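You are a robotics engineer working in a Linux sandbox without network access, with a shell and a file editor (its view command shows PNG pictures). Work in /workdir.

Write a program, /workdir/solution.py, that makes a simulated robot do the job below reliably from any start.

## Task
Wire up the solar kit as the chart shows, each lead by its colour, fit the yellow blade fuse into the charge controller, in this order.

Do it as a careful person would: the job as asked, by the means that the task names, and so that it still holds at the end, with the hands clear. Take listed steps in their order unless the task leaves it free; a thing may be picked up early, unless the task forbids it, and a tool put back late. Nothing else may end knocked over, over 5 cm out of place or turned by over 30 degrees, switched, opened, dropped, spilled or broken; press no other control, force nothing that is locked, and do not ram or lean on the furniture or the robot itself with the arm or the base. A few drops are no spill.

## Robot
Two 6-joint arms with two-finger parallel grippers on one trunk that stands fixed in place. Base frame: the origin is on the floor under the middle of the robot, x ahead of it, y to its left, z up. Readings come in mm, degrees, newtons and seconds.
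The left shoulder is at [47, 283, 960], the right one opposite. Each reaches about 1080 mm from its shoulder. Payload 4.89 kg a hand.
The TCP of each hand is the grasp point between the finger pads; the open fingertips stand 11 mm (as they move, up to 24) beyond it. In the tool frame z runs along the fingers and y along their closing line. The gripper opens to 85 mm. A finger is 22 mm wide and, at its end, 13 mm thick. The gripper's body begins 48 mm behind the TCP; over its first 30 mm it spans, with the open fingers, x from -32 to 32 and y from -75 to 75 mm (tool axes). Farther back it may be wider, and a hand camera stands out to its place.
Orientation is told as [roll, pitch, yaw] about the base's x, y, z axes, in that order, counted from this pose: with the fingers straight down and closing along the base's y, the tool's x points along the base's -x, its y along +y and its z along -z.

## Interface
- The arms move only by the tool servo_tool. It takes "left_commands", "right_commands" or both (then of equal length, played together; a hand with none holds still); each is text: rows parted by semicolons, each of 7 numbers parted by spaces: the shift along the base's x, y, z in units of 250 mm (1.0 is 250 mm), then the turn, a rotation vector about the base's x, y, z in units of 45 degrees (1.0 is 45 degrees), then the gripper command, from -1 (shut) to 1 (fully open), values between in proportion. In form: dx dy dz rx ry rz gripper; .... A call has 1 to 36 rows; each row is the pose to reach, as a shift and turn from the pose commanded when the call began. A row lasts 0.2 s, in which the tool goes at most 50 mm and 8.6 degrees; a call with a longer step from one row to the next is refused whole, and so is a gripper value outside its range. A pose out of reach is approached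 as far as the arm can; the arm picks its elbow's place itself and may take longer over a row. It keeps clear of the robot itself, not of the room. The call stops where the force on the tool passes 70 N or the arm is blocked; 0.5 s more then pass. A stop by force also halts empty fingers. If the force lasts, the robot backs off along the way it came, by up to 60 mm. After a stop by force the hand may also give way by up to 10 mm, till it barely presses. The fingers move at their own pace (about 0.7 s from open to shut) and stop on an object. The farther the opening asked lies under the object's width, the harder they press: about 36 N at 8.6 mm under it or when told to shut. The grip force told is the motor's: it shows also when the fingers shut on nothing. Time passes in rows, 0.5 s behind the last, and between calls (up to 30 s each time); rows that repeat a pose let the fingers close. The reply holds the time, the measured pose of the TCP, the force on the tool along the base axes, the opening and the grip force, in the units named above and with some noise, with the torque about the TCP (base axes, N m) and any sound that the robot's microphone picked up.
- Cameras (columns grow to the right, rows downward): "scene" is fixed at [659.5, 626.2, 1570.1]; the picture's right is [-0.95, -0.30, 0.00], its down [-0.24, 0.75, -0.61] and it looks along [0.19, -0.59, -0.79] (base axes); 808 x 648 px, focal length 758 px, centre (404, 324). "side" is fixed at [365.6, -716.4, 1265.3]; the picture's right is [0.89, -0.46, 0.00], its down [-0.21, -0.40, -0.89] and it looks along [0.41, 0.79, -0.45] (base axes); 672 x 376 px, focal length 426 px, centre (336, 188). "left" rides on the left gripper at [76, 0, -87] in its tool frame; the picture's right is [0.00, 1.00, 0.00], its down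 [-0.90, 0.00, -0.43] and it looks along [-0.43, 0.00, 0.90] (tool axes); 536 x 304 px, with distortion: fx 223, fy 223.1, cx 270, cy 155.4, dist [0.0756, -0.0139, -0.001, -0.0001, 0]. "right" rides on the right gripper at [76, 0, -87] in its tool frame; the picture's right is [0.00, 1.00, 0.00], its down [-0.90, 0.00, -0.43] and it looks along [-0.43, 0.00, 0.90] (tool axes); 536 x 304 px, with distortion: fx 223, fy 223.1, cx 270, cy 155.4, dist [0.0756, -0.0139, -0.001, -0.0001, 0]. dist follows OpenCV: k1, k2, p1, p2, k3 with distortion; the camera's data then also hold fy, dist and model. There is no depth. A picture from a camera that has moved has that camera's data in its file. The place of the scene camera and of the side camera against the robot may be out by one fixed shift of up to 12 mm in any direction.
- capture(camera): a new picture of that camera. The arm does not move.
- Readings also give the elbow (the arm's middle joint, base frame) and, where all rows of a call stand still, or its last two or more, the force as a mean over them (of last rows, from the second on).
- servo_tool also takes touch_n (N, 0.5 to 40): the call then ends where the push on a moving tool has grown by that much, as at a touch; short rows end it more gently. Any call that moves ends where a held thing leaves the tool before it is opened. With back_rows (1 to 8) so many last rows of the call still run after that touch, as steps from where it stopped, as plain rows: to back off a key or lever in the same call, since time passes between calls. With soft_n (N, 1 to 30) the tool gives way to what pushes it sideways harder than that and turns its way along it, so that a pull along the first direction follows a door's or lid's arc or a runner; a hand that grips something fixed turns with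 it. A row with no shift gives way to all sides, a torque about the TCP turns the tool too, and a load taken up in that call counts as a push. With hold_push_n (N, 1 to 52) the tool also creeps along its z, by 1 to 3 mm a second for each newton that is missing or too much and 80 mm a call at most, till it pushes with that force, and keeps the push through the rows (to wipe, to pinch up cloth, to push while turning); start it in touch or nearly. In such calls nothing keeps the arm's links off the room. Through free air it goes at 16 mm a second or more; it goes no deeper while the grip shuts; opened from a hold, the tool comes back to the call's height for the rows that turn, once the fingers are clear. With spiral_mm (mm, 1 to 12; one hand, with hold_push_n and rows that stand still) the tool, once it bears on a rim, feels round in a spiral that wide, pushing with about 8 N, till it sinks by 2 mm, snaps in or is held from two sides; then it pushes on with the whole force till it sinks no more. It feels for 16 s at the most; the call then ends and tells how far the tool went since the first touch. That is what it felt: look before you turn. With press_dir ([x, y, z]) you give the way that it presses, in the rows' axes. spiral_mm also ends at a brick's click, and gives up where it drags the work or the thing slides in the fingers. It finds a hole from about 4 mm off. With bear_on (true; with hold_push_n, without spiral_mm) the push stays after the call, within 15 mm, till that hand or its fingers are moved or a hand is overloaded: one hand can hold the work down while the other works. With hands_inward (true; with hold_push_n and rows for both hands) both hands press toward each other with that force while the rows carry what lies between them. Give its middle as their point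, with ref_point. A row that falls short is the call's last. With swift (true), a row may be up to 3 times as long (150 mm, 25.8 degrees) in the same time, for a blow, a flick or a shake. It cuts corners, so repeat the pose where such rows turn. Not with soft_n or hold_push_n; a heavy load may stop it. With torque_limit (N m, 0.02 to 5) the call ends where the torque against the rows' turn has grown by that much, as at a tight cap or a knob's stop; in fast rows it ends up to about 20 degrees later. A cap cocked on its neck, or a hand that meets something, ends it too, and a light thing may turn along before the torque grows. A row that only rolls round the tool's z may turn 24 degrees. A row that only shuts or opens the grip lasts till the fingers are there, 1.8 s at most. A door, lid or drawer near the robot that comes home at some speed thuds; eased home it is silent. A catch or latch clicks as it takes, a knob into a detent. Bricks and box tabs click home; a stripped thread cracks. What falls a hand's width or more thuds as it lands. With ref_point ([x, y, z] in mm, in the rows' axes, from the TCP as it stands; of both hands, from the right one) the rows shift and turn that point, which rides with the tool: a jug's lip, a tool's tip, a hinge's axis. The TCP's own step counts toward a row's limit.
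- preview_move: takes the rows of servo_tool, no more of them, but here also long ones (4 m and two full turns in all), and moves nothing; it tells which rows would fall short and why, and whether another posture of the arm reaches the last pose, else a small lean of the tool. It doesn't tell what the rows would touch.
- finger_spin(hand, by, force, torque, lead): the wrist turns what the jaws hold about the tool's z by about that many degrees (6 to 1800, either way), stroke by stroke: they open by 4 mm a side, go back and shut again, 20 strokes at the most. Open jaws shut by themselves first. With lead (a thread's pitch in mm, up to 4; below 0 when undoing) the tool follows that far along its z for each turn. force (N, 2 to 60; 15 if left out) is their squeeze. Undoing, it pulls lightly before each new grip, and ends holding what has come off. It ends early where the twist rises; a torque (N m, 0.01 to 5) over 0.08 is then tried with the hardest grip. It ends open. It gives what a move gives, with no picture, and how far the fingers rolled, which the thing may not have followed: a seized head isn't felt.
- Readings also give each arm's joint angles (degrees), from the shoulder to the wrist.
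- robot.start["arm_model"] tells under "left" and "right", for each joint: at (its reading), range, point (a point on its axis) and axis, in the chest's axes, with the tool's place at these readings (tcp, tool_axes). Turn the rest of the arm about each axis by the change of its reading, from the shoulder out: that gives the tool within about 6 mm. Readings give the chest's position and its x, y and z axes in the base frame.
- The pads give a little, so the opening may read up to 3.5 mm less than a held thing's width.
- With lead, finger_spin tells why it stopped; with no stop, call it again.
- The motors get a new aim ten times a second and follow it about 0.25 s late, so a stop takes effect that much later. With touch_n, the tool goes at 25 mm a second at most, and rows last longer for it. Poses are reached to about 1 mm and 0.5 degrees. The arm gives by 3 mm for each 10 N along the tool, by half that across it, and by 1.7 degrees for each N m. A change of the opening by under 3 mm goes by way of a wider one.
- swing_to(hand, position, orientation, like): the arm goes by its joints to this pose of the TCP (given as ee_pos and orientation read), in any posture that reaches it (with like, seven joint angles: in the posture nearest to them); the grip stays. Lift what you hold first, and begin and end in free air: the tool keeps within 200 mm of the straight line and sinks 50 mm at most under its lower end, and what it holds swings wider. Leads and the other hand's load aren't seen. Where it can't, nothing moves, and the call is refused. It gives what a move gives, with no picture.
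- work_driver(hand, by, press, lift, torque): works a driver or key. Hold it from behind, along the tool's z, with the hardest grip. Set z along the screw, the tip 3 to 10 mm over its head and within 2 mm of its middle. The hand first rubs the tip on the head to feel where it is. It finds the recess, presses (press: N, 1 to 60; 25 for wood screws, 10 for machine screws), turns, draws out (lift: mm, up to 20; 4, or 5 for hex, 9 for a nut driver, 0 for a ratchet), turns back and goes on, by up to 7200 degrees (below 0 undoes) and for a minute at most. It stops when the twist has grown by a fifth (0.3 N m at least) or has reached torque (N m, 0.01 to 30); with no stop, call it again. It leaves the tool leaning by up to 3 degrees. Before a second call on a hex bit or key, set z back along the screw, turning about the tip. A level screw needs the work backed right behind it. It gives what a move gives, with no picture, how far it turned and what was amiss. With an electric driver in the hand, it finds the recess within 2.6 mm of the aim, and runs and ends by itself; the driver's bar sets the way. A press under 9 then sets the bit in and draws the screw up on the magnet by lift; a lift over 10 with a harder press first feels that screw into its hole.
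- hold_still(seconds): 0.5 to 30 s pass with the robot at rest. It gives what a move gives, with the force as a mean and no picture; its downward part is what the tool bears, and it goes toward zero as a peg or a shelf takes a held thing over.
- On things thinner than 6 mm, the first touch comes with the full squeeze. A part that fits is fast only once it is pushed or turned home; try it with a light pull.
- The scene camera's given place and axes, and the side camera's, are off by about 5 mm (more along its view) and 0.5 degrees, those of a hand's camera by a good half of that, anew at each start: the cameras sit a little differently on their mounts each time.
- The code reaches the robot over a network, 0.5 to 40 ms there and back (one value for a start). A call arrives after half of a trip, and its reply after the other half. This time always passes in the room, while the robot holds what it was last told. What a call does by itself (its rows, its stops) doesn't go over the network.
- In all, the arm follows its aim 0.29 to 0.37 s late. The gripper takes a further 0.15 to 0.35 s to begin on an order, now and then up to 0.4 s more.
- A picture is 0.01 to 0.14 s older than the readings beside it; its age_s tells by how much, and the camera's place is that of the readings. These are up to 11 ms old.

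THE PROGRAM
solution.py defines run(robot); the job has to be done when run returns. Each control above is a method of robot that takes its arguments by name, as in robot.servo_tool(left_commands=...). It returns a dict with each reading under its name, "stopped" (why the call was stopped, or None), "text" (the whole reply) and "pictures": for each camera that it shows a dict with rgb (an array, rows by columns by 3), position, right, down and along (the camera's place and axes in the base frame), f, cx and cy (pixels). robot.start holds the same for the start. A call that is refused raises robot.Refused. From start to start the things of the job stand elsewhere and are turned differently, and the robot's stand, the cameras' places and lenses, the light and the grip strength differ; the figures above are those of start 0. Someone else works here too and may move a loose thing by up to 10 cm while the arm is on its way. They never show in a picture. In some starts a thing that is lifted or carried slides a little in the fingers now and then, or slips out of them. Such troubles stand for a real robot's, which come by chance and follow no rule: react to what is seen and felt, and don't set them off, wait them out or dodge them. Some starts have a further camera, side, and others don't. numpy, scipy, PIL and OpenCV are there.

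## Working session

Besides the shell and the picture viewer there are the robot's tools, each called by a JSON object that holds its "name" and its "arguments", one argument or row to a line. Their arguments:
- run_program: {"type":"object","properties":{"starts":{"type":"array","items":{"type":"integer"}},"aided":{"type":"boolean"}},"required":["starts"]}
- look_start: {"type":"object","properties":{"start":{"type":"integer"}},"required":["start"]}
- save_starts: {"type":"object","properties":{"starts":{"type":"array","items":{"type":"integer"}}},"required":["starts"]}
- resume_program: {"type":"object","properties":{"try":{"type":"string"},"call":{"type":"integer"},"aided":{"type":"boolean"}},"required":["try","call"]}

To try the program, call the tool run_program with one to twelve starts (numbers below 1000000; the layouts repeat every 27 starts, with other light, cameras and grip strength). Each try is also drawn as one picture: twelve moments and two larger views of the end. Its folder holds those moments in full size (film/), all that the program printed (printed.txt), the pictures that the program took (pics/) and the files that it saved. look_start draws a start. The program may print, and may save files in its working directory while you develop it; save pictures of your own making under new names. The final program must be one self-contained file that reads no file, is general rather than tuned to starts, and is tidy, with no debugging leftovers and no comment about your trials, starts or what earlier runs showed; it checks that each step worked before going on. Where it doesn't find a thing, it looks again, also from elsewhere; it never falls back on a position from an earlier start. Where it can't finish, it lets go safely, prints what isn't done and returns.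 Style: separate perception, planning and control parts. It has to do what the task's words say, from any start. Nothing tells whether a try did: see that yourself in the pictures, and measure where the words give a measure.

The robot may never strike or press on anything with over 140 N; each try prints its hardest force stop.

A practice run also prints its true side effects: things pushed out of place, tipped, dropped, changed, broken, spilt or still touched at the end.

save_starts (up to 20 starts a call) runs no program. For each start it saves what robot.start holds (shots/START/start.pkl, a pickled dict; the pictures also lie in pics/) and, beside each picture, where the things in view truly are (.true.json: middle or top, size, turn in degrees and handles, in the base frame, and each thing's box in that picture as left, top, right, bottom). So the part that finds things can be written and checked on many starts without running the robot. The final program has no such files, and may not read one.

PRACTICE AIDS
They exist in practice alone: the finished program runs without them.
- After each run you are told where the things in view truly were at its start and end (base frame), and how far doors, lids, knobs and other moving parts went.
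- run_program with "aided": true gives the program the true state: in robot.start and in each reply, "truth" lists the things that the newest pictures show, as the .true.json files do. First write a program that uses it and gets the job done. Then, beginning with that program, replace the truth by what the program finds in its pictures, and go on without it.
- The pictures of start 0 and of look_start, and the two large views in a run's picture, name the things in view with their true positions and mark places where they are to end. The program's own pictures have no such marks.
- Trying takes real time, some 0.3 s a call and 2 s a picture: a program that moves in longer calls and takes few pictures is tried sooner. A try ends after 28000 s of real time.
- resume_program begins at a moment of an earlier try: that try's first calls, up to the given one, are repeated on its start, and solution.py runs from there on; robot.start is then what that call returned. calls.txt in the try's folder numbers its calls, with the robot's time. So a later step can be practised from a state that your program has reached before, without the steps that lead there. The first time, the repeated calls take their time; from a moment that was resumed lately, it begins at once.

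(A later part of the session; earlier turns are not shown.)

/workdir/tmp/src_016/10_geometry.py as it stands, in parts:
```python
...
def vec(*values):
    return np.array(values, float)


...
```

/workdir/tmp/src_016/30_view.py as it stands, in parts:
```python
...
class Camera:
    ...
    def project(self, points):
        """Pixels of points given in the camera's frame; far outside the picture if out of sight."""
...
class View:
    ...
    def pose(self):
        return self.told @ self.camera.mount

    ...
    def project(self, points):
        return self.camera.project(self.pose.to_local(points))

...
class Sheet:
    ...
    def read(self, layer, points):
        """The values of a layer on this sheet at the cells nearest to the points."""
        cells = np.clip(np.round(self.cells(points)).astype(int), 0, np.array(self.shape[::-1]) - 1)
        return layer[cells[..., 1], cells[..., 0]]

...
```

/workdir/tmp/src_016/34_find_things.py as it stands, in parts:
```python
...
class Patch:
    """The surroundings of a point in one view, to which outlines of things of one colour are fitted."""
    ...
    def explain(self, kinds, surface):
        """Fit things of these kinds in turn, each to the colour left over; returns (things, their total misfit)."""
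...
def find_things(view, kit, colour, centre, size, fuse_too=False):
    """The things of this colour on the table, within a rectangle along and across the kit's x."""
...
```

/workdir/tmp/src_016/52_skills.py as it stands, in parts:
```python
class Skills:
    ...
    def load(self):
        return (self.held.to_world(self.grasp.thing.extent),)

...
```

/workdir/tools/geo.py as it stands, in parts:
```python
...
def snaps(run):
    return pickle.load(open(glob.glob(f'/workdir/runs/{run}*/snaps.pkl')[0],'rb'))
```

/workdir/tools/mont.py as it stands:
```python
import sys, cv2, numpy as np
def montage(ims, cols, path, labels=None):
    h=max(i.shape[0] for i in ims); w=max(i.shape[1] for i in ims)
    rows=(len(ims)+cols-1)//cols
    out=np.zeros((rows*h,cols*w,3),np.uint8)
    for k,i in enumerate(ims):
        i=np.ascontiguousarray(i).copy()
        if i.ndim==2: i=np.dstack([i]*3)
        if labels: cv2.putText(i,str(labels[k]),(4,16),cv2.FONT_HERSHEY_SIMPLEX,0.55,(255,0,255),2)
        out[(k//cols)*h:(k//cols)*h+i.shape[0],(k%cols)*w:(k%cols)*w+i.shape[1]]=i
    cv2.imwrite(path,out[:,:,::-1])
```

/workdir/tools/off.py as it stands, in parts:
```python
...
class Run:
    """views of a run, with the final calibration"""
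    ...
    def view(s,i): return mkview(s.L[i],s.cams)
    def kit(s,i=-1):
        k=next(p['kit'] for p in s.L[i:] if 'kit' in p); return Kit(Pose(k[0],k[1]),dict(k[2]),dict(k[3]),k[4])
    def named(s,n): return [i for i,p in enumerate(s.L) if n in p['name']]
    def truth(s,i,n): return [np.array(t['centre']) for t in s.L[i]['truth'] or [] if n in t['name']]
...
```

```bash
cd /workdir; ls runs | tail -50 | tr '\n' ' '; echo; cat tmp/sk.py; cat tools/off.py; tail -30 runs/013_start58/trace.txt | cut -c1-220; ls runs/013_start58/pics | tail -14
```

```text
005_start7 005_start8 006_start0 007_start13 007_start15 007_start17 007_start5 008_start13 008_start15 008_start17 008_start5 009_start11 009_start13 009_start15 009_start9 010_start11 011_start11 011_start15 012_start0 012_start12 012_start16 012_start17 012_start2 012_start20 012_start25 012_start8 013_start54 013_start57 013_start58 013_start62 013_start70 013_start71 013_start73 013_start75 014_start1 014_start11 014_start13 014_start7 015_start1 015_start11 015_start13 015_start7 016_start100 016_start101 016_start102 016_start81 016_start83 016_start85 016_start89 016_start98 
exec(open('tools/off.py').read())
import io,contextlib
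for n in ('009_start9','009_start11','009_start13','009_start15'):
    r=Run(n)
    for i in r.named('check_sockets')+r.named('genexpr'):
        v=r.view(i); kit=r.kit(i); out=[]
        for s,m in kit.sockets.items():
            if abs(v.pose.p[1]-m[1])<110:
                c=COLOURS[PORTS.index(s[1])]; T=any(np.linalg.norm(t-kit.seat(s).p)<4 for t in r.truth(i,c+' barrel'))
                f=io.StringIO()
                with contextlib.redirect_stdout(f): a=socket_filled(v,kit,s,c)
                out.append('%s:%s%s %s'%(c[0],'T' if T else 'F',{True:'t',False:'f',None:'?'}[a],f.getvalue().split('seen')[1].replace(' share','').replace('True','H').replace('False','').strip()))
        print(n[9:],i,' | '.join(out))
"""offline helpers: load the src parts as one namespace"""
import glob, pickle, sys, time
sys.path.insert(0,'/workdir/tools')
from mont import montage
for _f in sorted(glob.glob('/workdir/src/*.py')): exec(compile(open(_f).read(),_f,'exec'))
def mkview(p,cams):
    h=p['cam']; st=p['state']
    if h not in cams: cams[h]=Camera(p)
    v=View(cams[h],p,Pose(vec(*st[h+'_ee_pos']),turn('xyz',st[h+'_orientation'])@FINGERS_DOWN),st[h+'_opening'])
    v.rgb=p['rgb']; v.name=p.get('name'); return v
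def draw(v,things=(),s=1.5,im=None):
    im=cv2.resize(v.rgb if im is None else im,None,fx=s,fy=s,interpolation=cv2.INTER_CUBIC)
    for t in things:
        for hull in SHAPES[t.kind]+(BLADES if t.kind=='fuse' else []):
            uv=v.project(t.pose.to_world(hull))
            if uv.min()<-999: continue
            cv2.polylines(im,[cv2.convexHull(((uv+.5)*s-.5).round().astype('i4'))],True,(0,255,0),1)
        u=(v.project(t.pose.p)*s).astype(int); cv2.putText(im,'%s%.2f'%(t.kind[0],t.match),(int(u[0])+10,int(u[1])-12),0,0.4,(0,0,0),1)
    return im
def trace(*a): print(*a)
JOB=[]
np.set_printoptions(precision=1,suppress=True,linewidth=190)
class Run:
    """views of a run, with the final calibration"""
    def __init__(s,name):
        s.dir=sorted(glob.glob(f'/workdir/runs/{name}'))[-1]; s.L=pickle.load(open(s.dir+'/snaps.pkl','rb')); s.cams={}
        for p in s.L:
            if p['cam'] not in s.cams: s.cams[p['cam']]=Camera(p)
            c=s.cams[p['cam']]
            if 'mount' in p: c.mount=Pose(*p['mount']); c.table_tint=p['tint']
        s.start=int(s.dir.split('start')[-1])
    def view(s,i): return mkview(s.L[i],s.cams)
    def kit(s,i=-1):
        k=next(p['kit'] for p in s.L[i:] if 'kit' in p); return Kit(Pose(k[0],k[1]),dict(k[2]),dict(k[3]),k[4])
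    def named(s,n): return [i for i,p in enumerate(s.L) if n in p['name']]
    def truth(s,i,n): return [np.array(t['centre']) for t in s.L[i]['truth'] or [] if n in t['name']]
    def space(s,i=-1):
        sp=Space(pickle.load(open('/workdir/shots/0/start.pkl','rb'))); sp.update(s.kit(i)); return sp
def boxes(v,kit,s=1.5,bx=None):
    im=cv2.resize(v.rgb,None,fx=s,fy=s,interpolation=cv2.INTER_CUBIC)
    for lo,hi in (kit.device_boxes() if bx is None else bx):
        if hi[1]-lo[1]>1000: continue
        C=box_corners(lo,hi)
        for i,j in itertools.combinations(range(8),2):
            if bin(i^j).count('1')==1:
                uv=v.project(kit.frame.to_world(np.linspace(C[i],C[j],8)))
                if uv.min()>-999: cv2.polylines(im,[(((uv+.5)*s-.5)*16).round().astype('i4')],False,(255,0,255),1,cv2.LINE_AA,4)
    return im
#352 t927.7 fit_fuse>_carry_out>set_down>let_go>move R [891.7, -14.2, 895.6] [0, -15, 50] F [0.4, 0.3, -0.1] o 30.9 g0 
#353 t931.1 fit_fuse>find>view>travel R [890.6, 9.1, 929.3] [0, -16, 0] F [-0.2, 0.8, 0.8] o 30.9 g0 
#354 pic 94 right fit_fuse>find>view
    sight [('yellow fuse', array([909.6,   6.2, 810. ]), -41, 0.88, 1.15)]
    plan yellow fuse [909.6   6.2 810. ] ('fit', 'fuse', '6', 'left', (180, 0, -48, 0, -4, 12, 0.8), None)
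#355 t936.8 fit_fuse>_carry_out>close_in>travel R [528.5, -549.2, 1080.4] [0, 0, 0] F [0.5, -0.3, 0.4] o 30.9 g0 
#356 t942.8 fit_fuse>_carry_out>close_in>travel L [856.3, 52.7, 877.3] [0, 48, 139] F [0.2, 0.7, -1.2] o 40.9 g0 
#357 pic 95 left fit_fuse>_carry_out>close_in
    refit [0. 0. 0.] m0.90 t1.28
#358 t945.8 fit_fuse>_carry_out>pinch>settle>move L [882.5, 29.7, 846.7] [0, 48, 139] F [-0.3, -0.2, 0.5] o 40.9 g0 
#359 t947.1 fit_fuse>_carry_out>pinch>settle>move L [884.3, 27.7, 846.7] [0, 48, 139] F [0.2, 0.1, -0.2] o 40.9 g0 
#360 t949.8 fit_fuse>_carry_out>pinch>probe L [898.6, 15.3, 831.3] [0, 48, 139] F [-0.8, 0.2, 0.0] o 40.9 g0 
#361 t951.7 fit_fuse>_carry_out>pinch>grip L [898.4, 15.2, 831.4] [0, 48, 138] F [-0.4, 0.5, 0.1] o 29.3 g34 
#362 t953.6 fit_fuse>_carry_out>lift>move L [861.6, 48.7, 877.7] [0, 48, 138] F [0.8, -1.1, 0.1] o 29.3 g34 
#363 t959.2 fit_fuse>_carry_out>fit_fuse>carry>travel L [902.9, -49.5, 887.0] [0, -42, 0] F [1.1, 0.1, -0.6] o 29.3 g34 
#364 t961.3 fit_fuse>_carry_out>fit_fuse>_insert>settle>move L [902.9, -50.0, 862.5] [0, -42, 0] F [0.0, -0.5, -1.1] o 29.3 g34 
#365 t962.7 fit_fuse>_carry_out>fit_fuse>_insert>settle>move L [904.7, -51.2, 860.5] [0, -42, 0] F [-0.1, -0.4, 0.1] o 29.3 g34 
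#366 pic 96 left fit_fuse>_carry_out>fit_fuse>_insert>trace_hold
    hold truth-nominal [-1.   0.1 -4.3]
#367 t967.3 fit_fuse>_carry_out>fit_fuse>_insert>probe L [904.1, -50.6, 840.2] [0, -44, 0] F [-5.2, 1.8, 20.8] o 28.8 g34 {'heard': 'snap'}
    push to [ 0.2 -0.6 -0.9] snap
#368 t969.9 fit_fuse>_carry_out>fit_fuse>let_go>grip L [904.1, -50.6, 840.2] [0, -44, 0] F [0.1, -0.1, -0.3] o 40.6 g0 
#369 t971.8 fit_fuse>_carry_out>fit_fuse>let_go>move L [858.8, -50.4, 875.8] [0, -42, 0] F [0.3, -0.3, 0.3] o 40.6 g0 
#370 t974.9 view>travel L [763.4, 150.3, 971.0] [0, 0, 0] F [1.4, -0.2, 0.5] o 40.6 g0 
#371 pic 97 left view
#372 t979.5 view>travel L [529.0, 549.9, 1077.0] [0, 0, 0] F [0.3, -0.1, 0.6] o 40.6 g0 
#372 t979.5 view>travel R [764.9, -248.9, 969.4] [0, 0, 0] F [0.8, 0.2, 0.8] o 30.9 g0 
#373 pic 98 right view
#374 t980.9 withdraw>travel L [529.0, 549.8, 1077.0] [0, 0, 0] F [-0.5, -0.6, -1.0] o 40.6 g0 
#375 t984.5 withdraw>travel R [528.9, -547.8, 1079.9] [0, 0, 0] F [1.0, 0.0, 0.5] o 30.9 g0 
384_right.json
384_right.png
386_right.json
386_right.png
399_right.json
399_right.png
402_left.json
402_left.png
412_left.json
412_left.png
417_left.json
417_left.png
419_right.json
419_right.png
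```

```bash
cd /workdir; cat tools/dev.py; cat tmp/m.py; cat tools/tr.py; cat tools/ed.py
```

```text
# ---- development hooks (never part of the final file) ----
import pickle, time, traceback
np.set_printoptions(precision=1, suppress=True, linewidth=200)
class Spy:
    def __init__(s, robot):
        s.r = robot; s.start = robot.start; s.Refused = robot.Refused; s.last = robot.start; s.snaps = []; s.n = 0
        s.f = open('trace.txt', 'w'); s.truth = {}; s.see(robot.start)
    def see(s, r):
        got = {}
        for t in r.get('truth') or []: got.setdefault(t['name'], []).append(t)
        s.truth.update(got)
    def where(s):
        return '>'.join(f.name for f in traceback.extract_stack()[:-2] if f.filename == __file__ and not f.name.startswith('<') and f.name not in ('run', '_run', '_call', 'follow', 'look', 'wire', 'handle', 'connect', 'prepare', 'work_at', 'hold'))[-50:]
    def log(s, *a): print(*a, file=s.f, flush=True)
    def servo_tool(s, **kw):
        s.n += 1; r = s.last = s.r.servo_tool(**kw); s.see(r)
        ex = {k: v for k, v in r.items() if not k.startswith(('left_', 'right_', 'chest')) and k not in ('pictures', 'text', 'arm_model', 'truth', 'clock') and 'joints allow' not in k and v}
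        for h in HANDS:
            if h + '_commands' in kw:
                s.log('#%d t%.1f' % (s.n, r['clock']), s.where(), h[0].upper(), r[h + '_ee_pos'], [round(v) for v in r[h + '_orientation']], 'F', r[h + '_ft_force'], 'o', r[h + '_opening'], 'g%.0f' % r[h + '_grasp_force'], ex or '')
        return r
    def capture(s, camera):
        s.n += 1; r = s.r.capture(camera=camera); s.see(r)
        pic = dict(r['pictures'][camera]); pic.update(name=s.where(), cam=camera, truth=r.get('truth'), n=s.n)
        pic['state'] = {k: v for k, v in s.last.items() if k not in ('pictures', 'text', 'arm_model', 'truth')}
        if JOB and getattr(JOB[0], 'kit', None) is not None: pic['kit'] = (JOB[0].kit.frame.p, JOB[0].kit.frame.R, dict(JOB[0].kit.sockets), dict(JOB[0].kit.seated), JOB[0].kit.table_front)
        if JOB and camera in JOB[0].arms.cameras: c = JOB[0].arms.cameras[camera]; pic['mount'] = (c.mount.p, c.mount.R); pic['tint'] = c.table_tint
        s.snaps.append(pic); s.log('#%d pic %d' % (s.n, len(s.snaps) - 1), camera, pic['name'])
        return r
    def save(s): pickle.dump(s.snaps, open('snaps.pkl', 'wb'))
JOB = []; SPY = []
def trace(*a): SPY[0].log('   ', *a)
def trace_hold(skills, home):
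    hand = skills.grasp.hand; skills.arms.look(hand); T = SPY[0].snaps[-1]['truth']
    want = (skills.arms.pose(hand) @ skills.held).p
    near = [np.array(t['centre']) - want for t in T or [] if skills.grasp.thing.colour in t['name'] and ('plug' in t['name'] or 'blade' in t['name'])]
    if near: trace('hold truth-nominal', min(near, key=np.linalg.norm))
_run = run
def run(robot):
    SPY[:] = [Spy(robot)]; t0 = time.time()
    try: _run(SPY[0])
    except Exception: SPY[0].log(traceback.format_exc()); print('CRASH', traceback.format_exc().splitlines()[-1])
    finally: SPY[0].save(); print('real %.0f s, sim %.0f s, %d pics' % (time.time() - t0, SPY[0].last['clock'], len(SPY[0].snaps)))
"""m.py RUN/i RUN/j ... [c=] [s=]"""
import pickle,cv2,sys,glob
sys.path.insert(0,'/workdir/tools')
from mont import montage
o=dict(x.split('=') for x in sys.argv[1:] if '=' in x); s=float(o.get('s',1)); ims=[];lab=[];C={}
for a in sys.argv[1:]:
    if '=' in a: continue
    r,I=a.split('/')
    if r not in C: C[r]=pickle.load(open(sorted(glob.glob(f'/workdir/runs/{r}/snaps.pkl'))[-1],'rb'))
    for i in I.split(','):
        ims.append(cv2.resize(C[r][int(i)]['rgb'][::-1,::-1],None,fx=s,fy=s,interpolation=cv2.INTER_AREA if s<1 else cv2.INTER_CUBIC)); lab.append(r[-3:]+'/'+i)
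montage(ims,int(o.get('c',3)),'/workdir/tmp/a.png',lab)
"""tr.py RUN [from] [to] [all]: compact trace"""
import sys,re,glob
f=sorted(glob.glob(f'/workdir/runs/{sys.argv[1]}/trace.txt'))[-1]
a=int(sys.argv[2]) if len(sys.argv)>2 else 0; b=int(sys.argv[3]) if len(sys.argv)>3 else 9999; al=len(sys.argv)>4
n=0; pic=None; t=0
for l in open(f):
    m=re.match(r'#(\d+) (pic (\d+)|t([\d.]+))',l)
    if m:
        n=int(m[1]); pic=m[3] or pic; t=m[4] or t
    if not a<=n<=b: continue
    l=re.sub(r'np\.float64|array|[()\'\n]','',l); l=re.sub(r'\s+',' ',l).replace('[ ','[').replace(' ]',']').replace('; the commanded pose is now the measured one','')
    if m and (al or 'stopped' in l and 'as was asked' not in l and 'press' not in l): print(re.sub(r'{stopped: .?stopped in row \d+ \w+ hand:','!',l)[:190])
    elif not m and l.strip()!='sight []': print(f'{n}/p{pic}',l.strip()[:200])
def edit(p,*pairs):
    p='/workdir/src/'+p; s=open(p).read()
    for a,b in pairs:
        assert a in s,(p,a[:70]); s=s.replace(a,b)
    open(p,'w').write(s)
def cut(p,a,b,new=''):
    p='/workdir/src/'+p; s=open(p).read(); i=s.index(a); j=s.index(b,i) if b else len(s); open(p,'w').write(s[:i]+new+s[j:])
```

```bash
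cd /workdir; python3 tools/tr.py 013_start58 | cut -c1-170 | tail -75 | head -62; python3 - <<'E'
exec(open('tools/off.py').read())
r=Run('013_start58')
print(r.named('check_sockets'), r.named('genexpr'))
for i in range(70,99): print(i,r.L[i]['name'][-30:],[t.round() for t in r.truth(i,'white barrel')])
E
```

```text
128/p46 hold truth-nominal [1. 0. 0.6]
129/p46 push to [-0.1 -0.1 -0.2] snap
133/p47 sight [yellow plug, [621.4, -179.6, 746.8], 72, 0.93, 1.39]
133/p47 plan yellow plug [621.4 -179.6 746.8] fit, plug, 0, left, 0, 0, 25, 0, -2, 14, 1.5, None
136/p48 refit [0. 0. 0.] m0.87 t1.03
146/p49 hold truth-nominal [-0.4 0.3 0.5]
147/p49 push to [0.6 -0.1 -0.8] snap
151/p50 sight [white plug, [796.1, 115.1, 746.8], -91, 0.89, 1.15, white plug, [732.5, 89.2, 746.8], -100, 0.87, 1.13]
151/p50 plan white plug [732.5 89.2 746.8] carry, plug, 19, left, 90, 0, 25, 0, -1, 12, 7.6, [629.9, -110.8, 746.8], -100
153/p51 refit [0. 0. 0.] m0.78 t1.04
165/p52 sight [white plug, [807.4, 109.1, 746.8], -45, 0.88, 1.29]
165/p52 plan white plug [807.4 109.1 746.8] carry, plug, 13, left, 0, 0, 15, 0, 0, 14, 1.5, [629.9, -115.9, 746.8], -45
167/p53 refit [0. 0. 0.] m0.82 t1.25
181/p54 sight [white plug, [629.7, -144.4, 746.8], -110, 0.9, 1.3, white plug, [631.5, -111. , 746.8], -91, 0.87, 1.33]
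183/p55 sight [red plug, [826. , -243.6, 746.8], 88, 0.89, 1.24, red plug, [870.1, -244.7, 746.8], 89, 0.89, 1.11]
183/p55 plan red plug [826. -243.6 746.8] fit, plug, 3, right, 0, -12, 25, 0, -2, 14, 1.5, None
185/p56 refit [0. 0. 0.] m0.87 t1.04
195/p57 hold truth-nominal [0. -0.4 0.4]
196/p57 push to [-0.1 -0.3 -0.8] snap
200/p58 sight [red plug, [871.8, -216.5, 746.8], -31, 0.88, 1.11]
200/p58 plan red plug [871.8 -216.5 746.8] fit, plug, 1, right, 0, 0, 25, 0, -2, 14, 1.5, None
202/p59 refit [0. 0. 0.] m0.90 t1.02
205/p59 touch short 6.0
206/p59 SETBACK the fingers met something above the red plug
208/p60 sight [red plug, [872.1, -216.4, 746.8], -30, 0.88, 1.11]
208/p60 plan red plug [872.1 -216.4 746.8] fit, plug, 15, right, 0, 0, 25, 0, -2, 14, 1.5, None
210/p61 refit [0. 0. 0.] m0.89 t1.02
220/p62 hold truth-nominal [0.4 -0.3 -0.3]
221/p62 push to [0.4 0.1 -0.] snap
225/p63 sight [white plug, [629.5, -109.6, 746.8], -84, 0.86, 1.35, white plug, [631.3, -143.2, 746.8], -106, 0.85, 1.33]
225/p63 plan white plug [629.5 -109.6 746.8] fit, plug, 7, right, 0, 0, 25, 0, -2, 14, 4.6, None
227/p64 refit [0. 0. 0.] m0.78 t1.02
237/p65 hold truth-nominal [0.1 -0.1 0.5]
238/p65 push to [-3. 0.3 -0.6] None
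239/p65 rock to -12.0 [-31. 0.1 17.1] snap
251/p70 sight [white plug, [857.7, -162.1, 746.8], -50, 0.85, 0.76]
253/p71 sight [white plug, [854.9, -166.7, 746.8], -30, 0.84, 1.37]
253/p71 plan white plug [854.9 -166.7 746.8] fit, plug, 12, right, 0, 12, 25, 10, -2, 14, 1.5, None
255/p72 refit [0. 0. 0.] m0.41 t1.06
265/p73 hold truth-nominal [-0.8 0. 6.6]
266/p73 push to [-5.5 2.3 -0.1] None
267/p73 rock to -12.0 [-37. 1.9 16.4] None
268/p73 rock to -24.0 [-40.7 2.4 8.5] None
269/p73 rock to 12.0 [-25.9 2.2 29.] None
270/p73 rock to 0.0 [-31.6 2. 23.8] None
275/p75 hold truth-nominal [-0.7 -0. 6.6]
276/p75 push to [-5.3 -0.3 -1.7] None
277/p75 spiral to [-2.4 1.4 4.8] None
278/p75 rock to -12.0 [-33.5 1.4 23.] None
279/p75 rock to -24.0 [-35.8 1.1 15.1] None
280/p75 rock to 6.0 [-25.4 1.8 32.] None
281/p75 rock to 0.0 [-28.2 1.6 29.4] None
284/p76 SETBACK the white plug would not go into its socket
291/p77 sight [white plug, [781.7, -273.8, 746.8], -2, 0.84, 1.34]
291/p77 plan white plug [781.7 -273.8 746.8] fit, plug, 0, right, 0, 0, 25, 0, -2, 14, 1.5, None
293/p78 refit [0. 0. 0.] m0.78 t1.07
303/p79 hold truth-nominal [0.5 -0. -1.4]
304/p79 push to [-0.4 -0.6 0.2] snap
308/p80 sight [fuse rest, [753.5, -86.6, 747.8], 10, 0.82, 0.67]
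310/p81 sight [fuse rest, [753.5, -86.9, 747.8], 9, 0.82, 0.75]
310/p81 rest off by 34 16
325/p88 sight [yellow fuse, [811.5, -131.5, 744.3], -117, 0.84, 0.88]
[82, 83, 84, 85, 86, 87] []
70 find>view [array([ 864., -125.,  774.]), array([ 854., -167.,  754.])]
71 find>_look_closer>view [array([ 864., -125.,  774.]), array([ 854., -167.,  754.])]
72 _carry_out>close_in [array([ 864., -125.,  774.]), array([ 854., -167.,  754.])]
73 out>plug_in>_insert>trace_hold [array([ 864., -125.,  774.]), array([ 845., -269.,  781.])]
74 _carry_out>plug_in>_insert [array([ 864., -125.,  774.]), array([ 860., -268.,  782.])]
75 out>plug_in>_insert>trace_hold [array([ 864., -125.,  774.]), array([ 845., -270.,  782.])]
76 _carry_out>plug_in>_insert [array([ 864., -125.,  774.]), array([ 863., -269.,  788.])]
77 find>view [array([ 864., -125.,  774.]), array([ 781., -274.,  749.])]
78 _carry_out>close_in [array([ 864., -125.,  774.]), array([ 781., -274.,  749.])]
79 out>plug_in>_insert>trace_hold [array([ 864., -125.,  774.]), array([ 846., -271.,  774.])]
80 restore_rest>find>view [array([ 864., -125.,  774.]), array([ 865., -270.,  774.])]
81 re_rest>find>_look_closer>view [array([ 864., -125.,  774.]), array([ 865., -270.,  774.])]
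82 check_sockets>view [array([ 864., -125.,  774.]), array([ 865., -270.,  774.])]
83 check_sockets>view [array([ 864., -125.,  774.]), array([ 865., -270.,  774.])]
84 check_sockets>view [array([ 864., -125.,  774.]), array([ 865., -270.,  774.])]
85 check_sockets>view [array([ 864., -125.,  774.]), array([ 865., -270.,  774.])]
86 check_sockets>view [array([ 864., -125.,  774.]), array([ 865., -270.,  774.])]
87 check_sockets>view [array([ 864., -125.,  774.]), array([ 865., -270.,  774.])]
88 fit_fuse>find>view [array([ 864., -125.,  774.]), array([ 865., -270.,  774.])]
89 it_fuse>find>_look_closer>view [array([ 864., -125.,  774.]), array([ 865., -270.,  774.])]
90 fit_fuse>_carry_out>close_in [array([ 864., -125.,  774.]), array([ 865., -270.,  774.])]
91 fit_fuse>find>view [array([ 864., -125.,  774.]), array([ 865., -270.,  775.])]
92 it_fuse>find>_look_closer>view [array([ 864., -125.,  774.]), array([ 865., -270.,  775.])]
93 fit_fuse>_carry_out>close_in [array([ 864., -125.,  774.]), array([ 865., -270.,  775.])]
94 fit_fuse>find>view [array([ 840., -109.,  757.]), array([ 865., -270.,  775.])]
95 fit_fuse>_carry_out>close_in [array([ 840., -109.,  757.]), array([ 865., -270.,  775.])]
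96 ut>fit_fuse>_insert>trace_hold [array([ 840., -109.,  757.]), array([ 865., -270.,  775.])]
97 view [array([ 840., -109.,  757.]), array([ 865., -270.,  775.])]
98 view [array([ 840., -109.,  757.]), array([ 865., -270.,  775.])]
```

```bash
cd /workdir; grep -n "SETBACK" runs/016_*/trace.txt | cut -c1-170; echo; grep -n -B14 -A3 "SETBACK the fingers shut" runs/016_start85/trace.txt | cut -c1-200 | sed 's/_carry_out>//'; echo; grep -n -B12 -A2 "SETBACK" runs/016_start81/trace.txt | cut -c1-200| sed 's/_carry_out>//'
```

```text
runs/016_start101/trace.txt:424:    SETBACK the left hand was stopped: stopped in row 9 (left hand): the force on the tool changed by as much as was asked; the commanded 
runs/016_start81/trace.txt:100:    SETBACK the fingers met something above the yellow fuse
runs/016_start83/trace.txt:91:    SETBACK the fingers shut to 21.9 mm on the yellow fuse
runs/016_start83/trace.txt:108:    SETBACK the fingers shut to 21.9 mm on the yellow fuse
runs/016_start83/trace.txt:125:    SETBACK the fingers shut to 0.1 mm on the yellow fuse
runs/016_start83/trace.txt:178:    SETBACK no yellow fuse was found
runs/016_start85/trace.txt:476:    SETBACK the fingers shut to 0.0 mm on the yellow fuse

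462-#284 pic 79 left check_sockets>view
463-#285 t1051.2 fit_fuse>find>view>travel L [896.7, 8.2, 928.8] [0, -17, 0] F [0.5, -0.5, -0.1] o 27.9 g0 
464-#286 pic 80 left fit_fuse>find>view
465-    sight [('yellow fuse', array([912.9,   8.9, 810.2]), 40, 0.91, 1.06)]
466-    plan yellow fuse [912.9   8.9 810.2] ('fit', 'fuse', '4', 'left', (180, 0, -55, 0, -4, 12, 0.8), None, None, None)
467-#287 t1058.1 fit_fuse>close_in>travel L [857.5, -37.4, 866.2] [0, 55, -140] F [0.1, 0.5, 0.6] o 40.8 g0 
468-#288 pic 81 left fit_fuse>close_in
469-    refit [0. 0. 0.] m0.90 t1.16
470-#289 t1061.0 fit_fuse>pinch>settle>move L [886.1, -14.8, 842.3] [0, 55, -140] F [0.4, -0.5, 0.0] o 40.8 g0 
471-#290 t1062.3 fit_fuse>pinch>settle>move L [885.7, -13.6, 843.5] [0, 55, -139] F [-0.5, -0.6, -1.1] o 40.8 g0 
472-#291 t1064.9 fit_fuse>pinch>probe L [900.5, -0.9, 829.2] [0, 55, -139] F [-0.5, 0.0, 0.0] o 40.8 g0 
473-#292 t1066.8 fit_fuse>pinch>grip L [900.5, -0.9, 829.1] [0, 55, -139] F [0.1, 0.1, -0.2] o 0.0 g16 
474-#293 t1069.0 fit_fuse>pinch>let_go>grip L [900.3, -0.8, 828.9] [0, 55, -139] F [0.2, 0.3, 0.5] o 41.2 g0 
475-#294 t1070.8 fit_fuse>pinch>let_go>move L [857.0, -36.4, 869.0] [0, 55, -139] F [-0.8, 1.5, 0.1] o 41.2 g0 
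476:    SETBACK the fingers shut to 0.0 mm on the yellow fuse
477-#295 t1077.0 fit_fuse>find>view>travel L [894.3, 9.5, 928.7] [0, -16, 0] F [-0.3, -0.1, 0.1] o 41.2 g0 
478-#296 pic 82 left fit_fuse>find>view
479-    sight [('yellow fuse', array([944.2,  -5.4, 810.2]), 36, 0.9, 0.87)]

88-#57 t136.2 stow_fuse>find>view>travel R [840.4, -103.9, 861.7] [0, 0, 0] F [0.5, 0.4, -0.2] o 0.0 g24 
89-#58 pic 26 right stow_fuse>find>view
90-    sight [('yellow fuse', array([ 854.9, -101. ,  744.2]), -41, 0.93, 1.21)]
91-    plan yellow fuse [ 854.9 -101.   744.2] ('carry', 'fuse', '36', 'right', (90, 0, 38, 0, -1, 12, 5.6), (array([909.4, 107. , 809.9]), -40), None, None)
92-#59 t141.1 stow_fuse>close_in>travel R [816.5, -145.0, 823.8] [0, -38, 48] F [0.3, -0.1, 1.0] o 30.8 g0 
93-#60 pic 27 right stow_fuse>close_in
94-    refit [0. 0. 0.] m0.88 t0.62
95-#61 t143.8 stow_fuse>pinch>settle>move R [834.2, -124.7, 788.9] [0, -38, 48] F [0.2, 0.9, -0.1] o 30.8 g0 
96-#62 t145.0 stow_fuse>pinch>settle>move R [834.3, -124.8, 791.3] [0, -38, 49] F [0.0, 0.9, 0.0] o 30.8 g0 
97-#63 t147.1 stow_fuse>pinch>probe R [840.3, -117.5, 778.1] [0, -38, 49] F [0.0, 0.3, 0.2] o 30.8 g0 {'stopped': "stopped in row 8 (right hand): the force on the tool changed by as much as
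98-    touch short 6.9
99-#64 t148.9 stow_fuse>pinch>move R [817.7, -144.8, 825.0] [0, -38, 49] F [0.3, 0.1, -0.2] o 30.8 g0 
100:    SETBACK the fingers met something above the yellow fuse
101-#65 t152.4 stow_fuse>find>view>travel R [853.1, -100.6, 865.0] [0, -8, 0] F [-0.7, 0.2, -0.7] o 30.8 g0 
102-#66 pic 28 right stow_fuse>find>view
```

```bash
cd /workdir; grep -n -B14 -A22 "SETBACK" runs/016_start101/trace.txt | cut -c1-220| sed 's/_carry_out>//' | head -60
```

```text
410-#244 t894.5 wire_loose_leads>find>view>travel L [698.8, 240.2, 867.8] [0, 0, 0] F [-0.3, -0.8, 0.8] o 28.0 g0 
411-#244 t894.5 wire_loose_leads>find>view>travel R [530.1, -549.5, 1080.6] [0, 0, 0] F [0.6, 0.6, 0.0] o 28.0 g0 
412-#245 pic 69 left wire_loose_leads>find>view
413-    sight [('red plug', array([682.5, 239.9, 746.7]), -97, 0.88, 1.03)]
414-    plan red plug [682.5 239.9 746.7] ('fit', 'plug', '10', 'left', (0, 0, 25, 0, -2, 14, 4.6), None, ('controller', 'battery'), array([ 692.3,  540.9, 1404.7]))
415-#246 t902.2 wire_loose_leads>close_in>travel L [687.7, 277.3, 827.5] [0, -25, -97] F [0.8, -1.1, 0.6] o 28.0 g0 
416-#247 pic 70 left wire_loose_leads>close_in
417-    refit [0. 0. 0.] m0.85 t0.69
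418-#248 t905.2 wire_loose_leads>pinch>settle>move L [685.8, 261.2, 792.4] [0, -25, -97] F [0.4, 0.5, -0.2] o 28.0 g0 
419-#249 t906.4 wire_loose_leads>pinch>settle>move L [685.0, 260.6, 790.6] [0, -25, -97] F [0.6, 0.2, 0.8] o 28.0 g0 
420-#250 t909.1 wire_loose_leads>pinch>probe L [684.0, 252.2, 771.0] [0, -25, -97] F [-0.5, 0.0, 1.0] o 28.0 g0 
421-#251 t911.0 wire_loose_leads>pinch>grip L [684.5, 252.3, 773.6] [0, -25, -97] F [1.8, 0.1, 6.7] o 14.8 g22 
422-#252 t912.7 wire_loose_leads>lift>move L [686.9, 277.8, 825.9] [0, -25, -97] F [0.7, 0.0, -0.7] o 14.8 g23 
423-#253 t919.6 wire_loose_leads>hoist>move L [699.7, 278.3, 967.0] [15, -33, -59] F [2.4, -0.2, -3.8] o 14.0 g22 {'stopped': "stopped in row 9 (left hand): the force on the tool changed by as much as was aske
424:    SETBACK the left hand was stopped: stopped in row 9 (left hand): the force on the tool changed by as much as was asked; the commanded pose now lies on the row's line, as far along as the tool got
425-#254 t926.1 wire_loose_leads>_recover>set_down>carry>travel L [690.1, 298.2, 827.3] [0, -25, -53] F [0.1, -0.2, -0.1] o 14.0 g23 
426-#255 t928.1 wire_loose_leads>_recover>set_down>move L [705.2, 277.8, 792.2] [0, -25, -53] F [-0.2, 0.4, 0.1] o 14.0 g23 
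427-#256 t930.4 wire_loose_leads>_recover>set_down>probe L [705.3, 277.8, 774.6] [0, -25, -53] F [0.4, 0.1, 1.2] o 14.0 g22 {'stopped': "stopped in row 8 (left hand): the force on the tool changed by as much as was asked
428-#257 t931.2 wire_loose_leads>_recover>set_down>move L [705.7, 278.5, 774.9] [0, -25, -53] F [0.2, -0.4, 0.8] o 14.0 g22 
429-#258 t933.1 wire_loose_leads>_recover>set_down>let_go>grip L [705.6, 278.5, 774.9] [0, -25, -53] F [0.1, 0.1, 0.9] o 28.1 g0 
430-#259 t934.8 wire_loose_leads>_recover>set_down>let_go>move L [689.2, 298.8, 829.7] [0, -25, -53] F [0.6, 0.9, -0.4] o 28.1 g0 
431-#260 t938.5 wire_loose_leads>find>view>travel L [771.5, 568.4, 865.7] [0, 0, 0] F [-0.8, 0.1, -0.4] o 28.1 g0 
432-#261 pic 71 left wire_loose_leads>find>view
433-    sight [('red plug', array([755.3, 568.3, 746.7]), 65, 0.88, 1.33)]
434-    plan red plug [755.3 568.3 746.7] ('fit', 'plug', '0', 'left', (0, 0, 25, 0, -2, 14, 1.5), None, ('controller', 'battery'), array([ 692.3,  540.9, 1404.7]))
435-#262 t945.4 wire_loose_leads>close_in>travel L [740.1, 534.2, 822.0] [0, -25, 65] F [0.1, -0.3, 0.3] o 28.1 g0 
436-#263 pic 72 left wire_loose_leads>close_in
437-    refit [0. 0. 0.] m0.89 t1.03
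438-#264 t948.4 wire_loose_leads>pinch>settle>move L [746.6, 548.7, 787.6] [0, -25, 65] F [0.1, 0.0, -0.7] o 28.1 g0 
439-#265 t951.1 wire_loose_leads>pinch>probe L [750.4, 557.3, 767.8] [0, -25, 66] F [0.8, 0.5, 0.4] o 28.1 g0 
440-#266 t952.8 wire_loose_leads>pinch>grip L [750.4, 557.4, 767.8] [0, -25, 66] F [0.6, 0.0, -0.1] o 14.2 g23 
441-#267 t954.5 wire_loose_leads>lift>move L [739.3, 534.3, 822.7] [0, -25, 66] F [-0.1, -0.2, 0.5] o 14.2 g23 
442-#268 t981.4 wire_loose_leads>hoist>move L [692.2, 540.8, 1404.6] [0, -85, 11] F [-0.3, -0.5, 0.2] o 14.2 g22 
443-#269 t1011.1 wire_loose_leads>hoist>move L [799.4, 75.8, 898.9] [0, -32, -25] F [0.0, 0.0, 0.3] o 14.2 g23 
444-#270 t1014.2 wire_loose_leads>plug_in>carry>travel L [808.6, 75.5, 840.7] [0, -25, 0] F [0.4, 0.0, -0.9] o 14.2 g23 
445-#271 t1015.9 wire_loose_leads>plug_in>move L [834.8, 76.4, 796.2] [0, -25, 0] F [0.8, 0.8, 0.1] o 14.2 g22 
446-#272 t1017.4 loose_leads>plug_in>_insert>settle>move L [834.7, 76.6, 796.0] [0, -25, 0] F [0.1, -0.1, 0.1] o 14.2 g23 
```

```bash
cd /workdir; cat > tmp/gl.py <<'E'
exec(open('tools/off.py').read())
r=Run('016_start83')
ims=[]
for i in (24,32,33):
    v=r.view(i); t=r.truth(i,'blade')[0]; u=v.project(t+vec(4,0,3)).round().astype(int)
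    print(i,t,u,v.rgb[u[1],u[0]],'warm %.2f cool %.2f light %.2f y %.2f wood %.2f'%(v.warm[u[1],u[0]],v.cool[u[1],u[0]],v.light[u[1],u[0]],v.layers['yellow'][u[1],u[0]],v.layers['wood'][u[1],u[0]]), v.camera.table_tint)
    c=lambda im: cv2.resize(im[u[1]-30:u[1]+30,u[0]-30:u[0]+30],None,fx=5,fy=5,interpolation=cv2.INTER_NEAREST)
    ims+=[c(v.rgb),c(np.dstack([(v.layers['yellow']*255).astype('u1')]*3))]
    print(v.rgb[u[1]-6:u[1]+7:3,u[0]-9:u[0]+10:6].reshape(5,-1))
montage(ims,6,'tmp/a.png')
E
python3 tmp/gl.py
```

```text
24 [ 827. -235.  748.] [268 118] [181 148  19] warm 0.09 cool -1.52 light 0.24 y 1.00 wood 0.00 [ 0.1 -0.3]
[[177 144  22 180 148  25 185 152  29 190 160  44]
 [179 146  21 179 147  19 185 152  22 186 152  20]
 [178 145  18 179 146  18 184 151  21 185 153  22]
 [177 146  18 178 146  19 184 151  21 185 152  22]
 [178 145  18 179 146  18 183 150  20 183 150  19]]
32 [ 830. -229.  746.] [275 121] [219 193 116] warm 0.02 cool -0.21 light 0.40 y 0.00 wood 0.13 [ 0.1 -0.3]
[[226 201 137 221 195 121 220 190 108 213 184 102]
 [223 199 133 220 195 120 218 189 108 214 183  94]
 [222 198 132 221 194 119 218 188 106 215 184  94]
 [220 195 128 220 192 119 217 187 107 214 183  94]
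 [222 197 129 218 190 116 218 189 108 214 183  95]]
33 [ 830. -229.  746.] [333 132] [212 175  43] warm 0.08 cool -1.02 light 0.20 y 1.00 wood 0.00 [ 0.1 -0.3]
[[217 181  63 213 176  48 207 174  59 186 162  76]
 [211 175  52 212 175  45 212 175  43 210 172  37]
 [212 176  51 211 175  45 210 173  41 209 172  39]
 [212 176  50 212 175  45 210 173  41 211 172  45]
 [205 175  73 211 176  53 209 172  40 208 175  60]]
```

```bash
cd /workdir; python3 tools/tr.py 016_start83 40 110 | cut -c1-200; cat > tmp/gl.py <<'E'
exec(open('tools/off.py').read())
r=Run('016_start83')
for i in range(31,44):
    v=r.view(i); k=r.kit(i); t=r.truth(i,'blade')
    if not t: print(i,'-'); continue
    t=t[0]
    p=Patch(v,k,'yellow',t)
    print(i,v.project(t).round(),[(x.name,x.pose.p,round(x.match,2),round(x.trust,2)) for x in p.explain(('fuse','plug'),k.table)[0]], [round(p.explain(ks,k.table)[1]) for ks in (('fuse','plug'),('plug','plug'))],[(x.name,round(x.match,2)) for x in find_things(v,k,'yellow',t,(400,560),True)])
E
python3 tmp/gl.py
```

```text
40/p18 frame [879.8 -50.5 739.7] 0.01 {bat: [880.4, 164.4, 774.8], fan: [879.4, -425.6, 775.5], pan: [880. , 334.4, 775.1], lam: [879.3, -270.7, 775.7]}
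42/p19 chart {battery: red, panel: yellow, fan: blue, lamp: white}
48/p23 crossings {yellow, red: 2}
48/p23 sight [red plug, [821.5, -62.5, 746.7], 99, 0.78, 0.46, red plug, [865.9, -56. , 746.7], 97, 0.84, 0.31]
48/p23 sight [blue plug, [820. , 7.3, 746.7], -81, 0.84, 0.57]
48/p23 sight [white plug, [678.8, 50.9, 746.7], -106, 0.83, 0.82, white plug, [636.3, 63.8, 746.7], -106, 0.82, 0.86]
48/p23 sight [fuse rest, [698.8, -55.6, 747.7], 151, 0.91, 0.59]
48/p23 sight [red plug, [820.8, -60.6, 746.7], 98, 0.87, 0.52, red plug, [864.7, -54. , 746.7], 100, 0.9, 0.09]
48/p23 sight [yellow plug, [655.7, -184.3, 746.7], 59, 0.88, 0.89, yellow plug, [692.9, -207.8, 746.7], 59, 0.87, 0.91]
48/p23 sight [blue plug, [818.9, 9.7, 746.7], -82, 0.81, 0.42, blue plug, [863.3, 16.3, 746.7], -80, 0.86, 0.28]
48/p23 sight [fuse rest, [698.5, -55.7, 747.7], 150, 0.95, 0.61]
48/p23 sight [red plug, [865. , -55.9, 746.7], 100, 0.83, 0.45, red plug, [821.6, -62.9, 746.7], 99, 0.81, 0.49]
48/p23 sight [blue plug, [819.7, 7.7, 746.7], -81, 0.85, 0.64, blue plug, [864.3, 13.6, 746.7], -80, 0.9, 0.41]
48/p23 sight [red plug, [821. , -60.8, 746.7], 98, 0.88, 0.56, red plug, [864.7, -54. , 746.7], 98, 0.89, 0.49]
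48/p23 sight [yellow fuse, [835.3, -235. , 744.2], 175, 0.91, 0.82]
48/p23 sight [blue plug, [819.4, 9.6, 746.7], -83, 0.84, 0.4, blue plug, [863.7, 16.1, 746.7], -81, 0.85, 0.28]
50/p24 sight [yellow fuse, [834. , -236.1, 744.2], 175, 0.92, 1.18]
50/p24 plan yellow fuse [834. -236.1 744.2] carry, fuse, 21, right, 90, 0, 38, 0, -1, 12, 5.6, [909.8, 7.5, 809.9], -40, None, None
52/p25 refit [0. 0. 0.] m0.43 t0.67
58/p25 SETBACK the fingers shut to 21.9 mm on the yellow fuse
62/p27 sight [yellow fuse, [834. , -234.8, 744.2], 172, 0.92, 0.91]
62/p27 plan yellow fuse [834. -234.8 744.2] carry, fuse, 35, right, 90, 0, 38, 0, -1, 12, 5.6, [909.8, 7.5, 809.9], -40, None, None
64/p28 refit [0. 0. 0.] m0.57 t0.66
70/p28 SETBACK the fingers shut to 21.9 mm on the yellow fuse
74/p30 sight [yellow fuse, [834.6, -235.6, 744.2], 170, 0.91, 0.91]
74/p30 plan yellow fuse [834.6 -235.6 744.2] carry, fuse, 40, right, 180, 0, 30, 0, -8, 14, 4.5, [754.8, -160.6, 744.2], 70, None, None
76/p31 refit [0. 0. 0.] m0.57 t0.82
82/p31 SETBACK the fingers shut to 0.1 mm on the yellow fuse
86/p33 sight [yellow fuse, [835.8, -228.7, 744.2], 171, 0.91, 0.88]
90/p35 sight [yellow fuse, [836.2, -233.3, 744.2], 171, 0.85, 0.66]
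94/p37 sight [yellow plug, [655.9, -184.1, 746.7], 58, 0.88, 0.85, yellow plug, [693.3, -207.7, 746.7], 58, 0.88, 0.83]
96/p38 sight [yellow plug, [655.9, -185. , 746.7], 59, 0.86, 0.83, yellow plug, [693.6, -207.9, 746.7], 59, 0.87, 0.73]
108/p43 sight [yellow fuse, [834.3, -228.6, 744.2], 171, 0.91, 0.82]
31 [269. 148.] [('yellow fuse', array([ 842.8, -238.9,  744.2]), 0.9, 0.83)] [-477, -367] [('yellow fuse', 0.9)]
32 [275. 117.] [] [0, 0] []
33 [333. 128.] [('yellow fuse', array([ 835.8, -228.8,  744.2]), 0.91, 0.89)] [-538, -465] [('yellow fuse', 0.91)]
34 [269. 114.] [] [0, 0] []
35 [124. 128.] [('yellow fuse', array([ 836.4, -233.3,  744.2]), 0.85, 0.66)] [-419, -392] [('yellow fuse', 0.84)]
36 [273. 114.] [] [0, 0] []
37 [321. 225.] [] [0, 0] [('yellow plug', 0.88), ('yellow plug', 0.88)]
38 [153. 226.] [] [0, 0] [('yellow plug', 0.86), ('yellow plug', 0.87)]
39 [-113.  127.] [] [0, 0] []
40 [-33. 232.] [] [0, 0] []
41 [-92.  13.] [] [0, 0] []
42 [243.  48.] [] [0, 0] []
43 [361.  47.] [('yellow fuse', array([ 834.4, -228.4,  744.2]), 0.91, 0.82)] [-548, -421] [('yellow fuse', 0.91)]
```

```bash
cd /workdir; grep -h "rest off" runs/016_*/trace.txt | tr '\n' ';'; cat > tmp/part.py <<'E'
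import pickle,glob,numpy as np
for d in sorted(glob.glob('runs/*/snaps.pkl')):
    if d<'runs/009': continue
    L=pickle.load(open(d,'rb')); out=[]
    for i,p in enumerate(L):
        if 'kit' not in p or 'insert' in p['name']: continue
        for t in p['truth'] or []:
            if 'barrel' in t['name']:
                c=np.array(t['centre'])
                for s,m in p['kit'][2].items():
                    e=c-m
                    if abs(e[1])<5 and abs(e[2])<6 and -32<e[0]<-17.2: out.append((i,t['name'][:3],s[0][:3],e.round(1).tolist()))
    if out: print(d[5:18],len(out),out[0],out[-1])
E
python3 tmp/part.py
```

```text
    rest off by 1 -1;    rest off by 2 -1;    rest off by 2 -1;    rest off by 20 -2;    rest off by 7 -7;    rest off by 0 -1;    rest off by 1 -1;    rest off by 3 0;011_start11/s 7 (25, 'yel', 'con', [-30.3, 0.8, -0.2]) (33, 'yel', 'con', [-30.3, -0.2, -3.2])
011_start15/s 8 (25, 'yel', 'con', [-31.5, -0.2, 0.8]) (33, 'yel', 'con', [-31.5, -0.2, -4.2])
012_start16/s 76 (54, 'blu', 'con', [-17.4, 0.4, -0.2]) (129, 'blu', 'con', [-17.4, 0.4, -0.2])
012_start17/s 3 (36, 'yel', 'pan', [-17.3, -1.1, -0.6]) (38, 'yel', 'pan', [-17.3, -1.1, -0.6])
013_start75/s 25 (72, 'yel', 'pan', [-17.6, -1.5, -0.5]) (98, 'yel', 'pan', [-17.6, -1.5, -0.5])
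```

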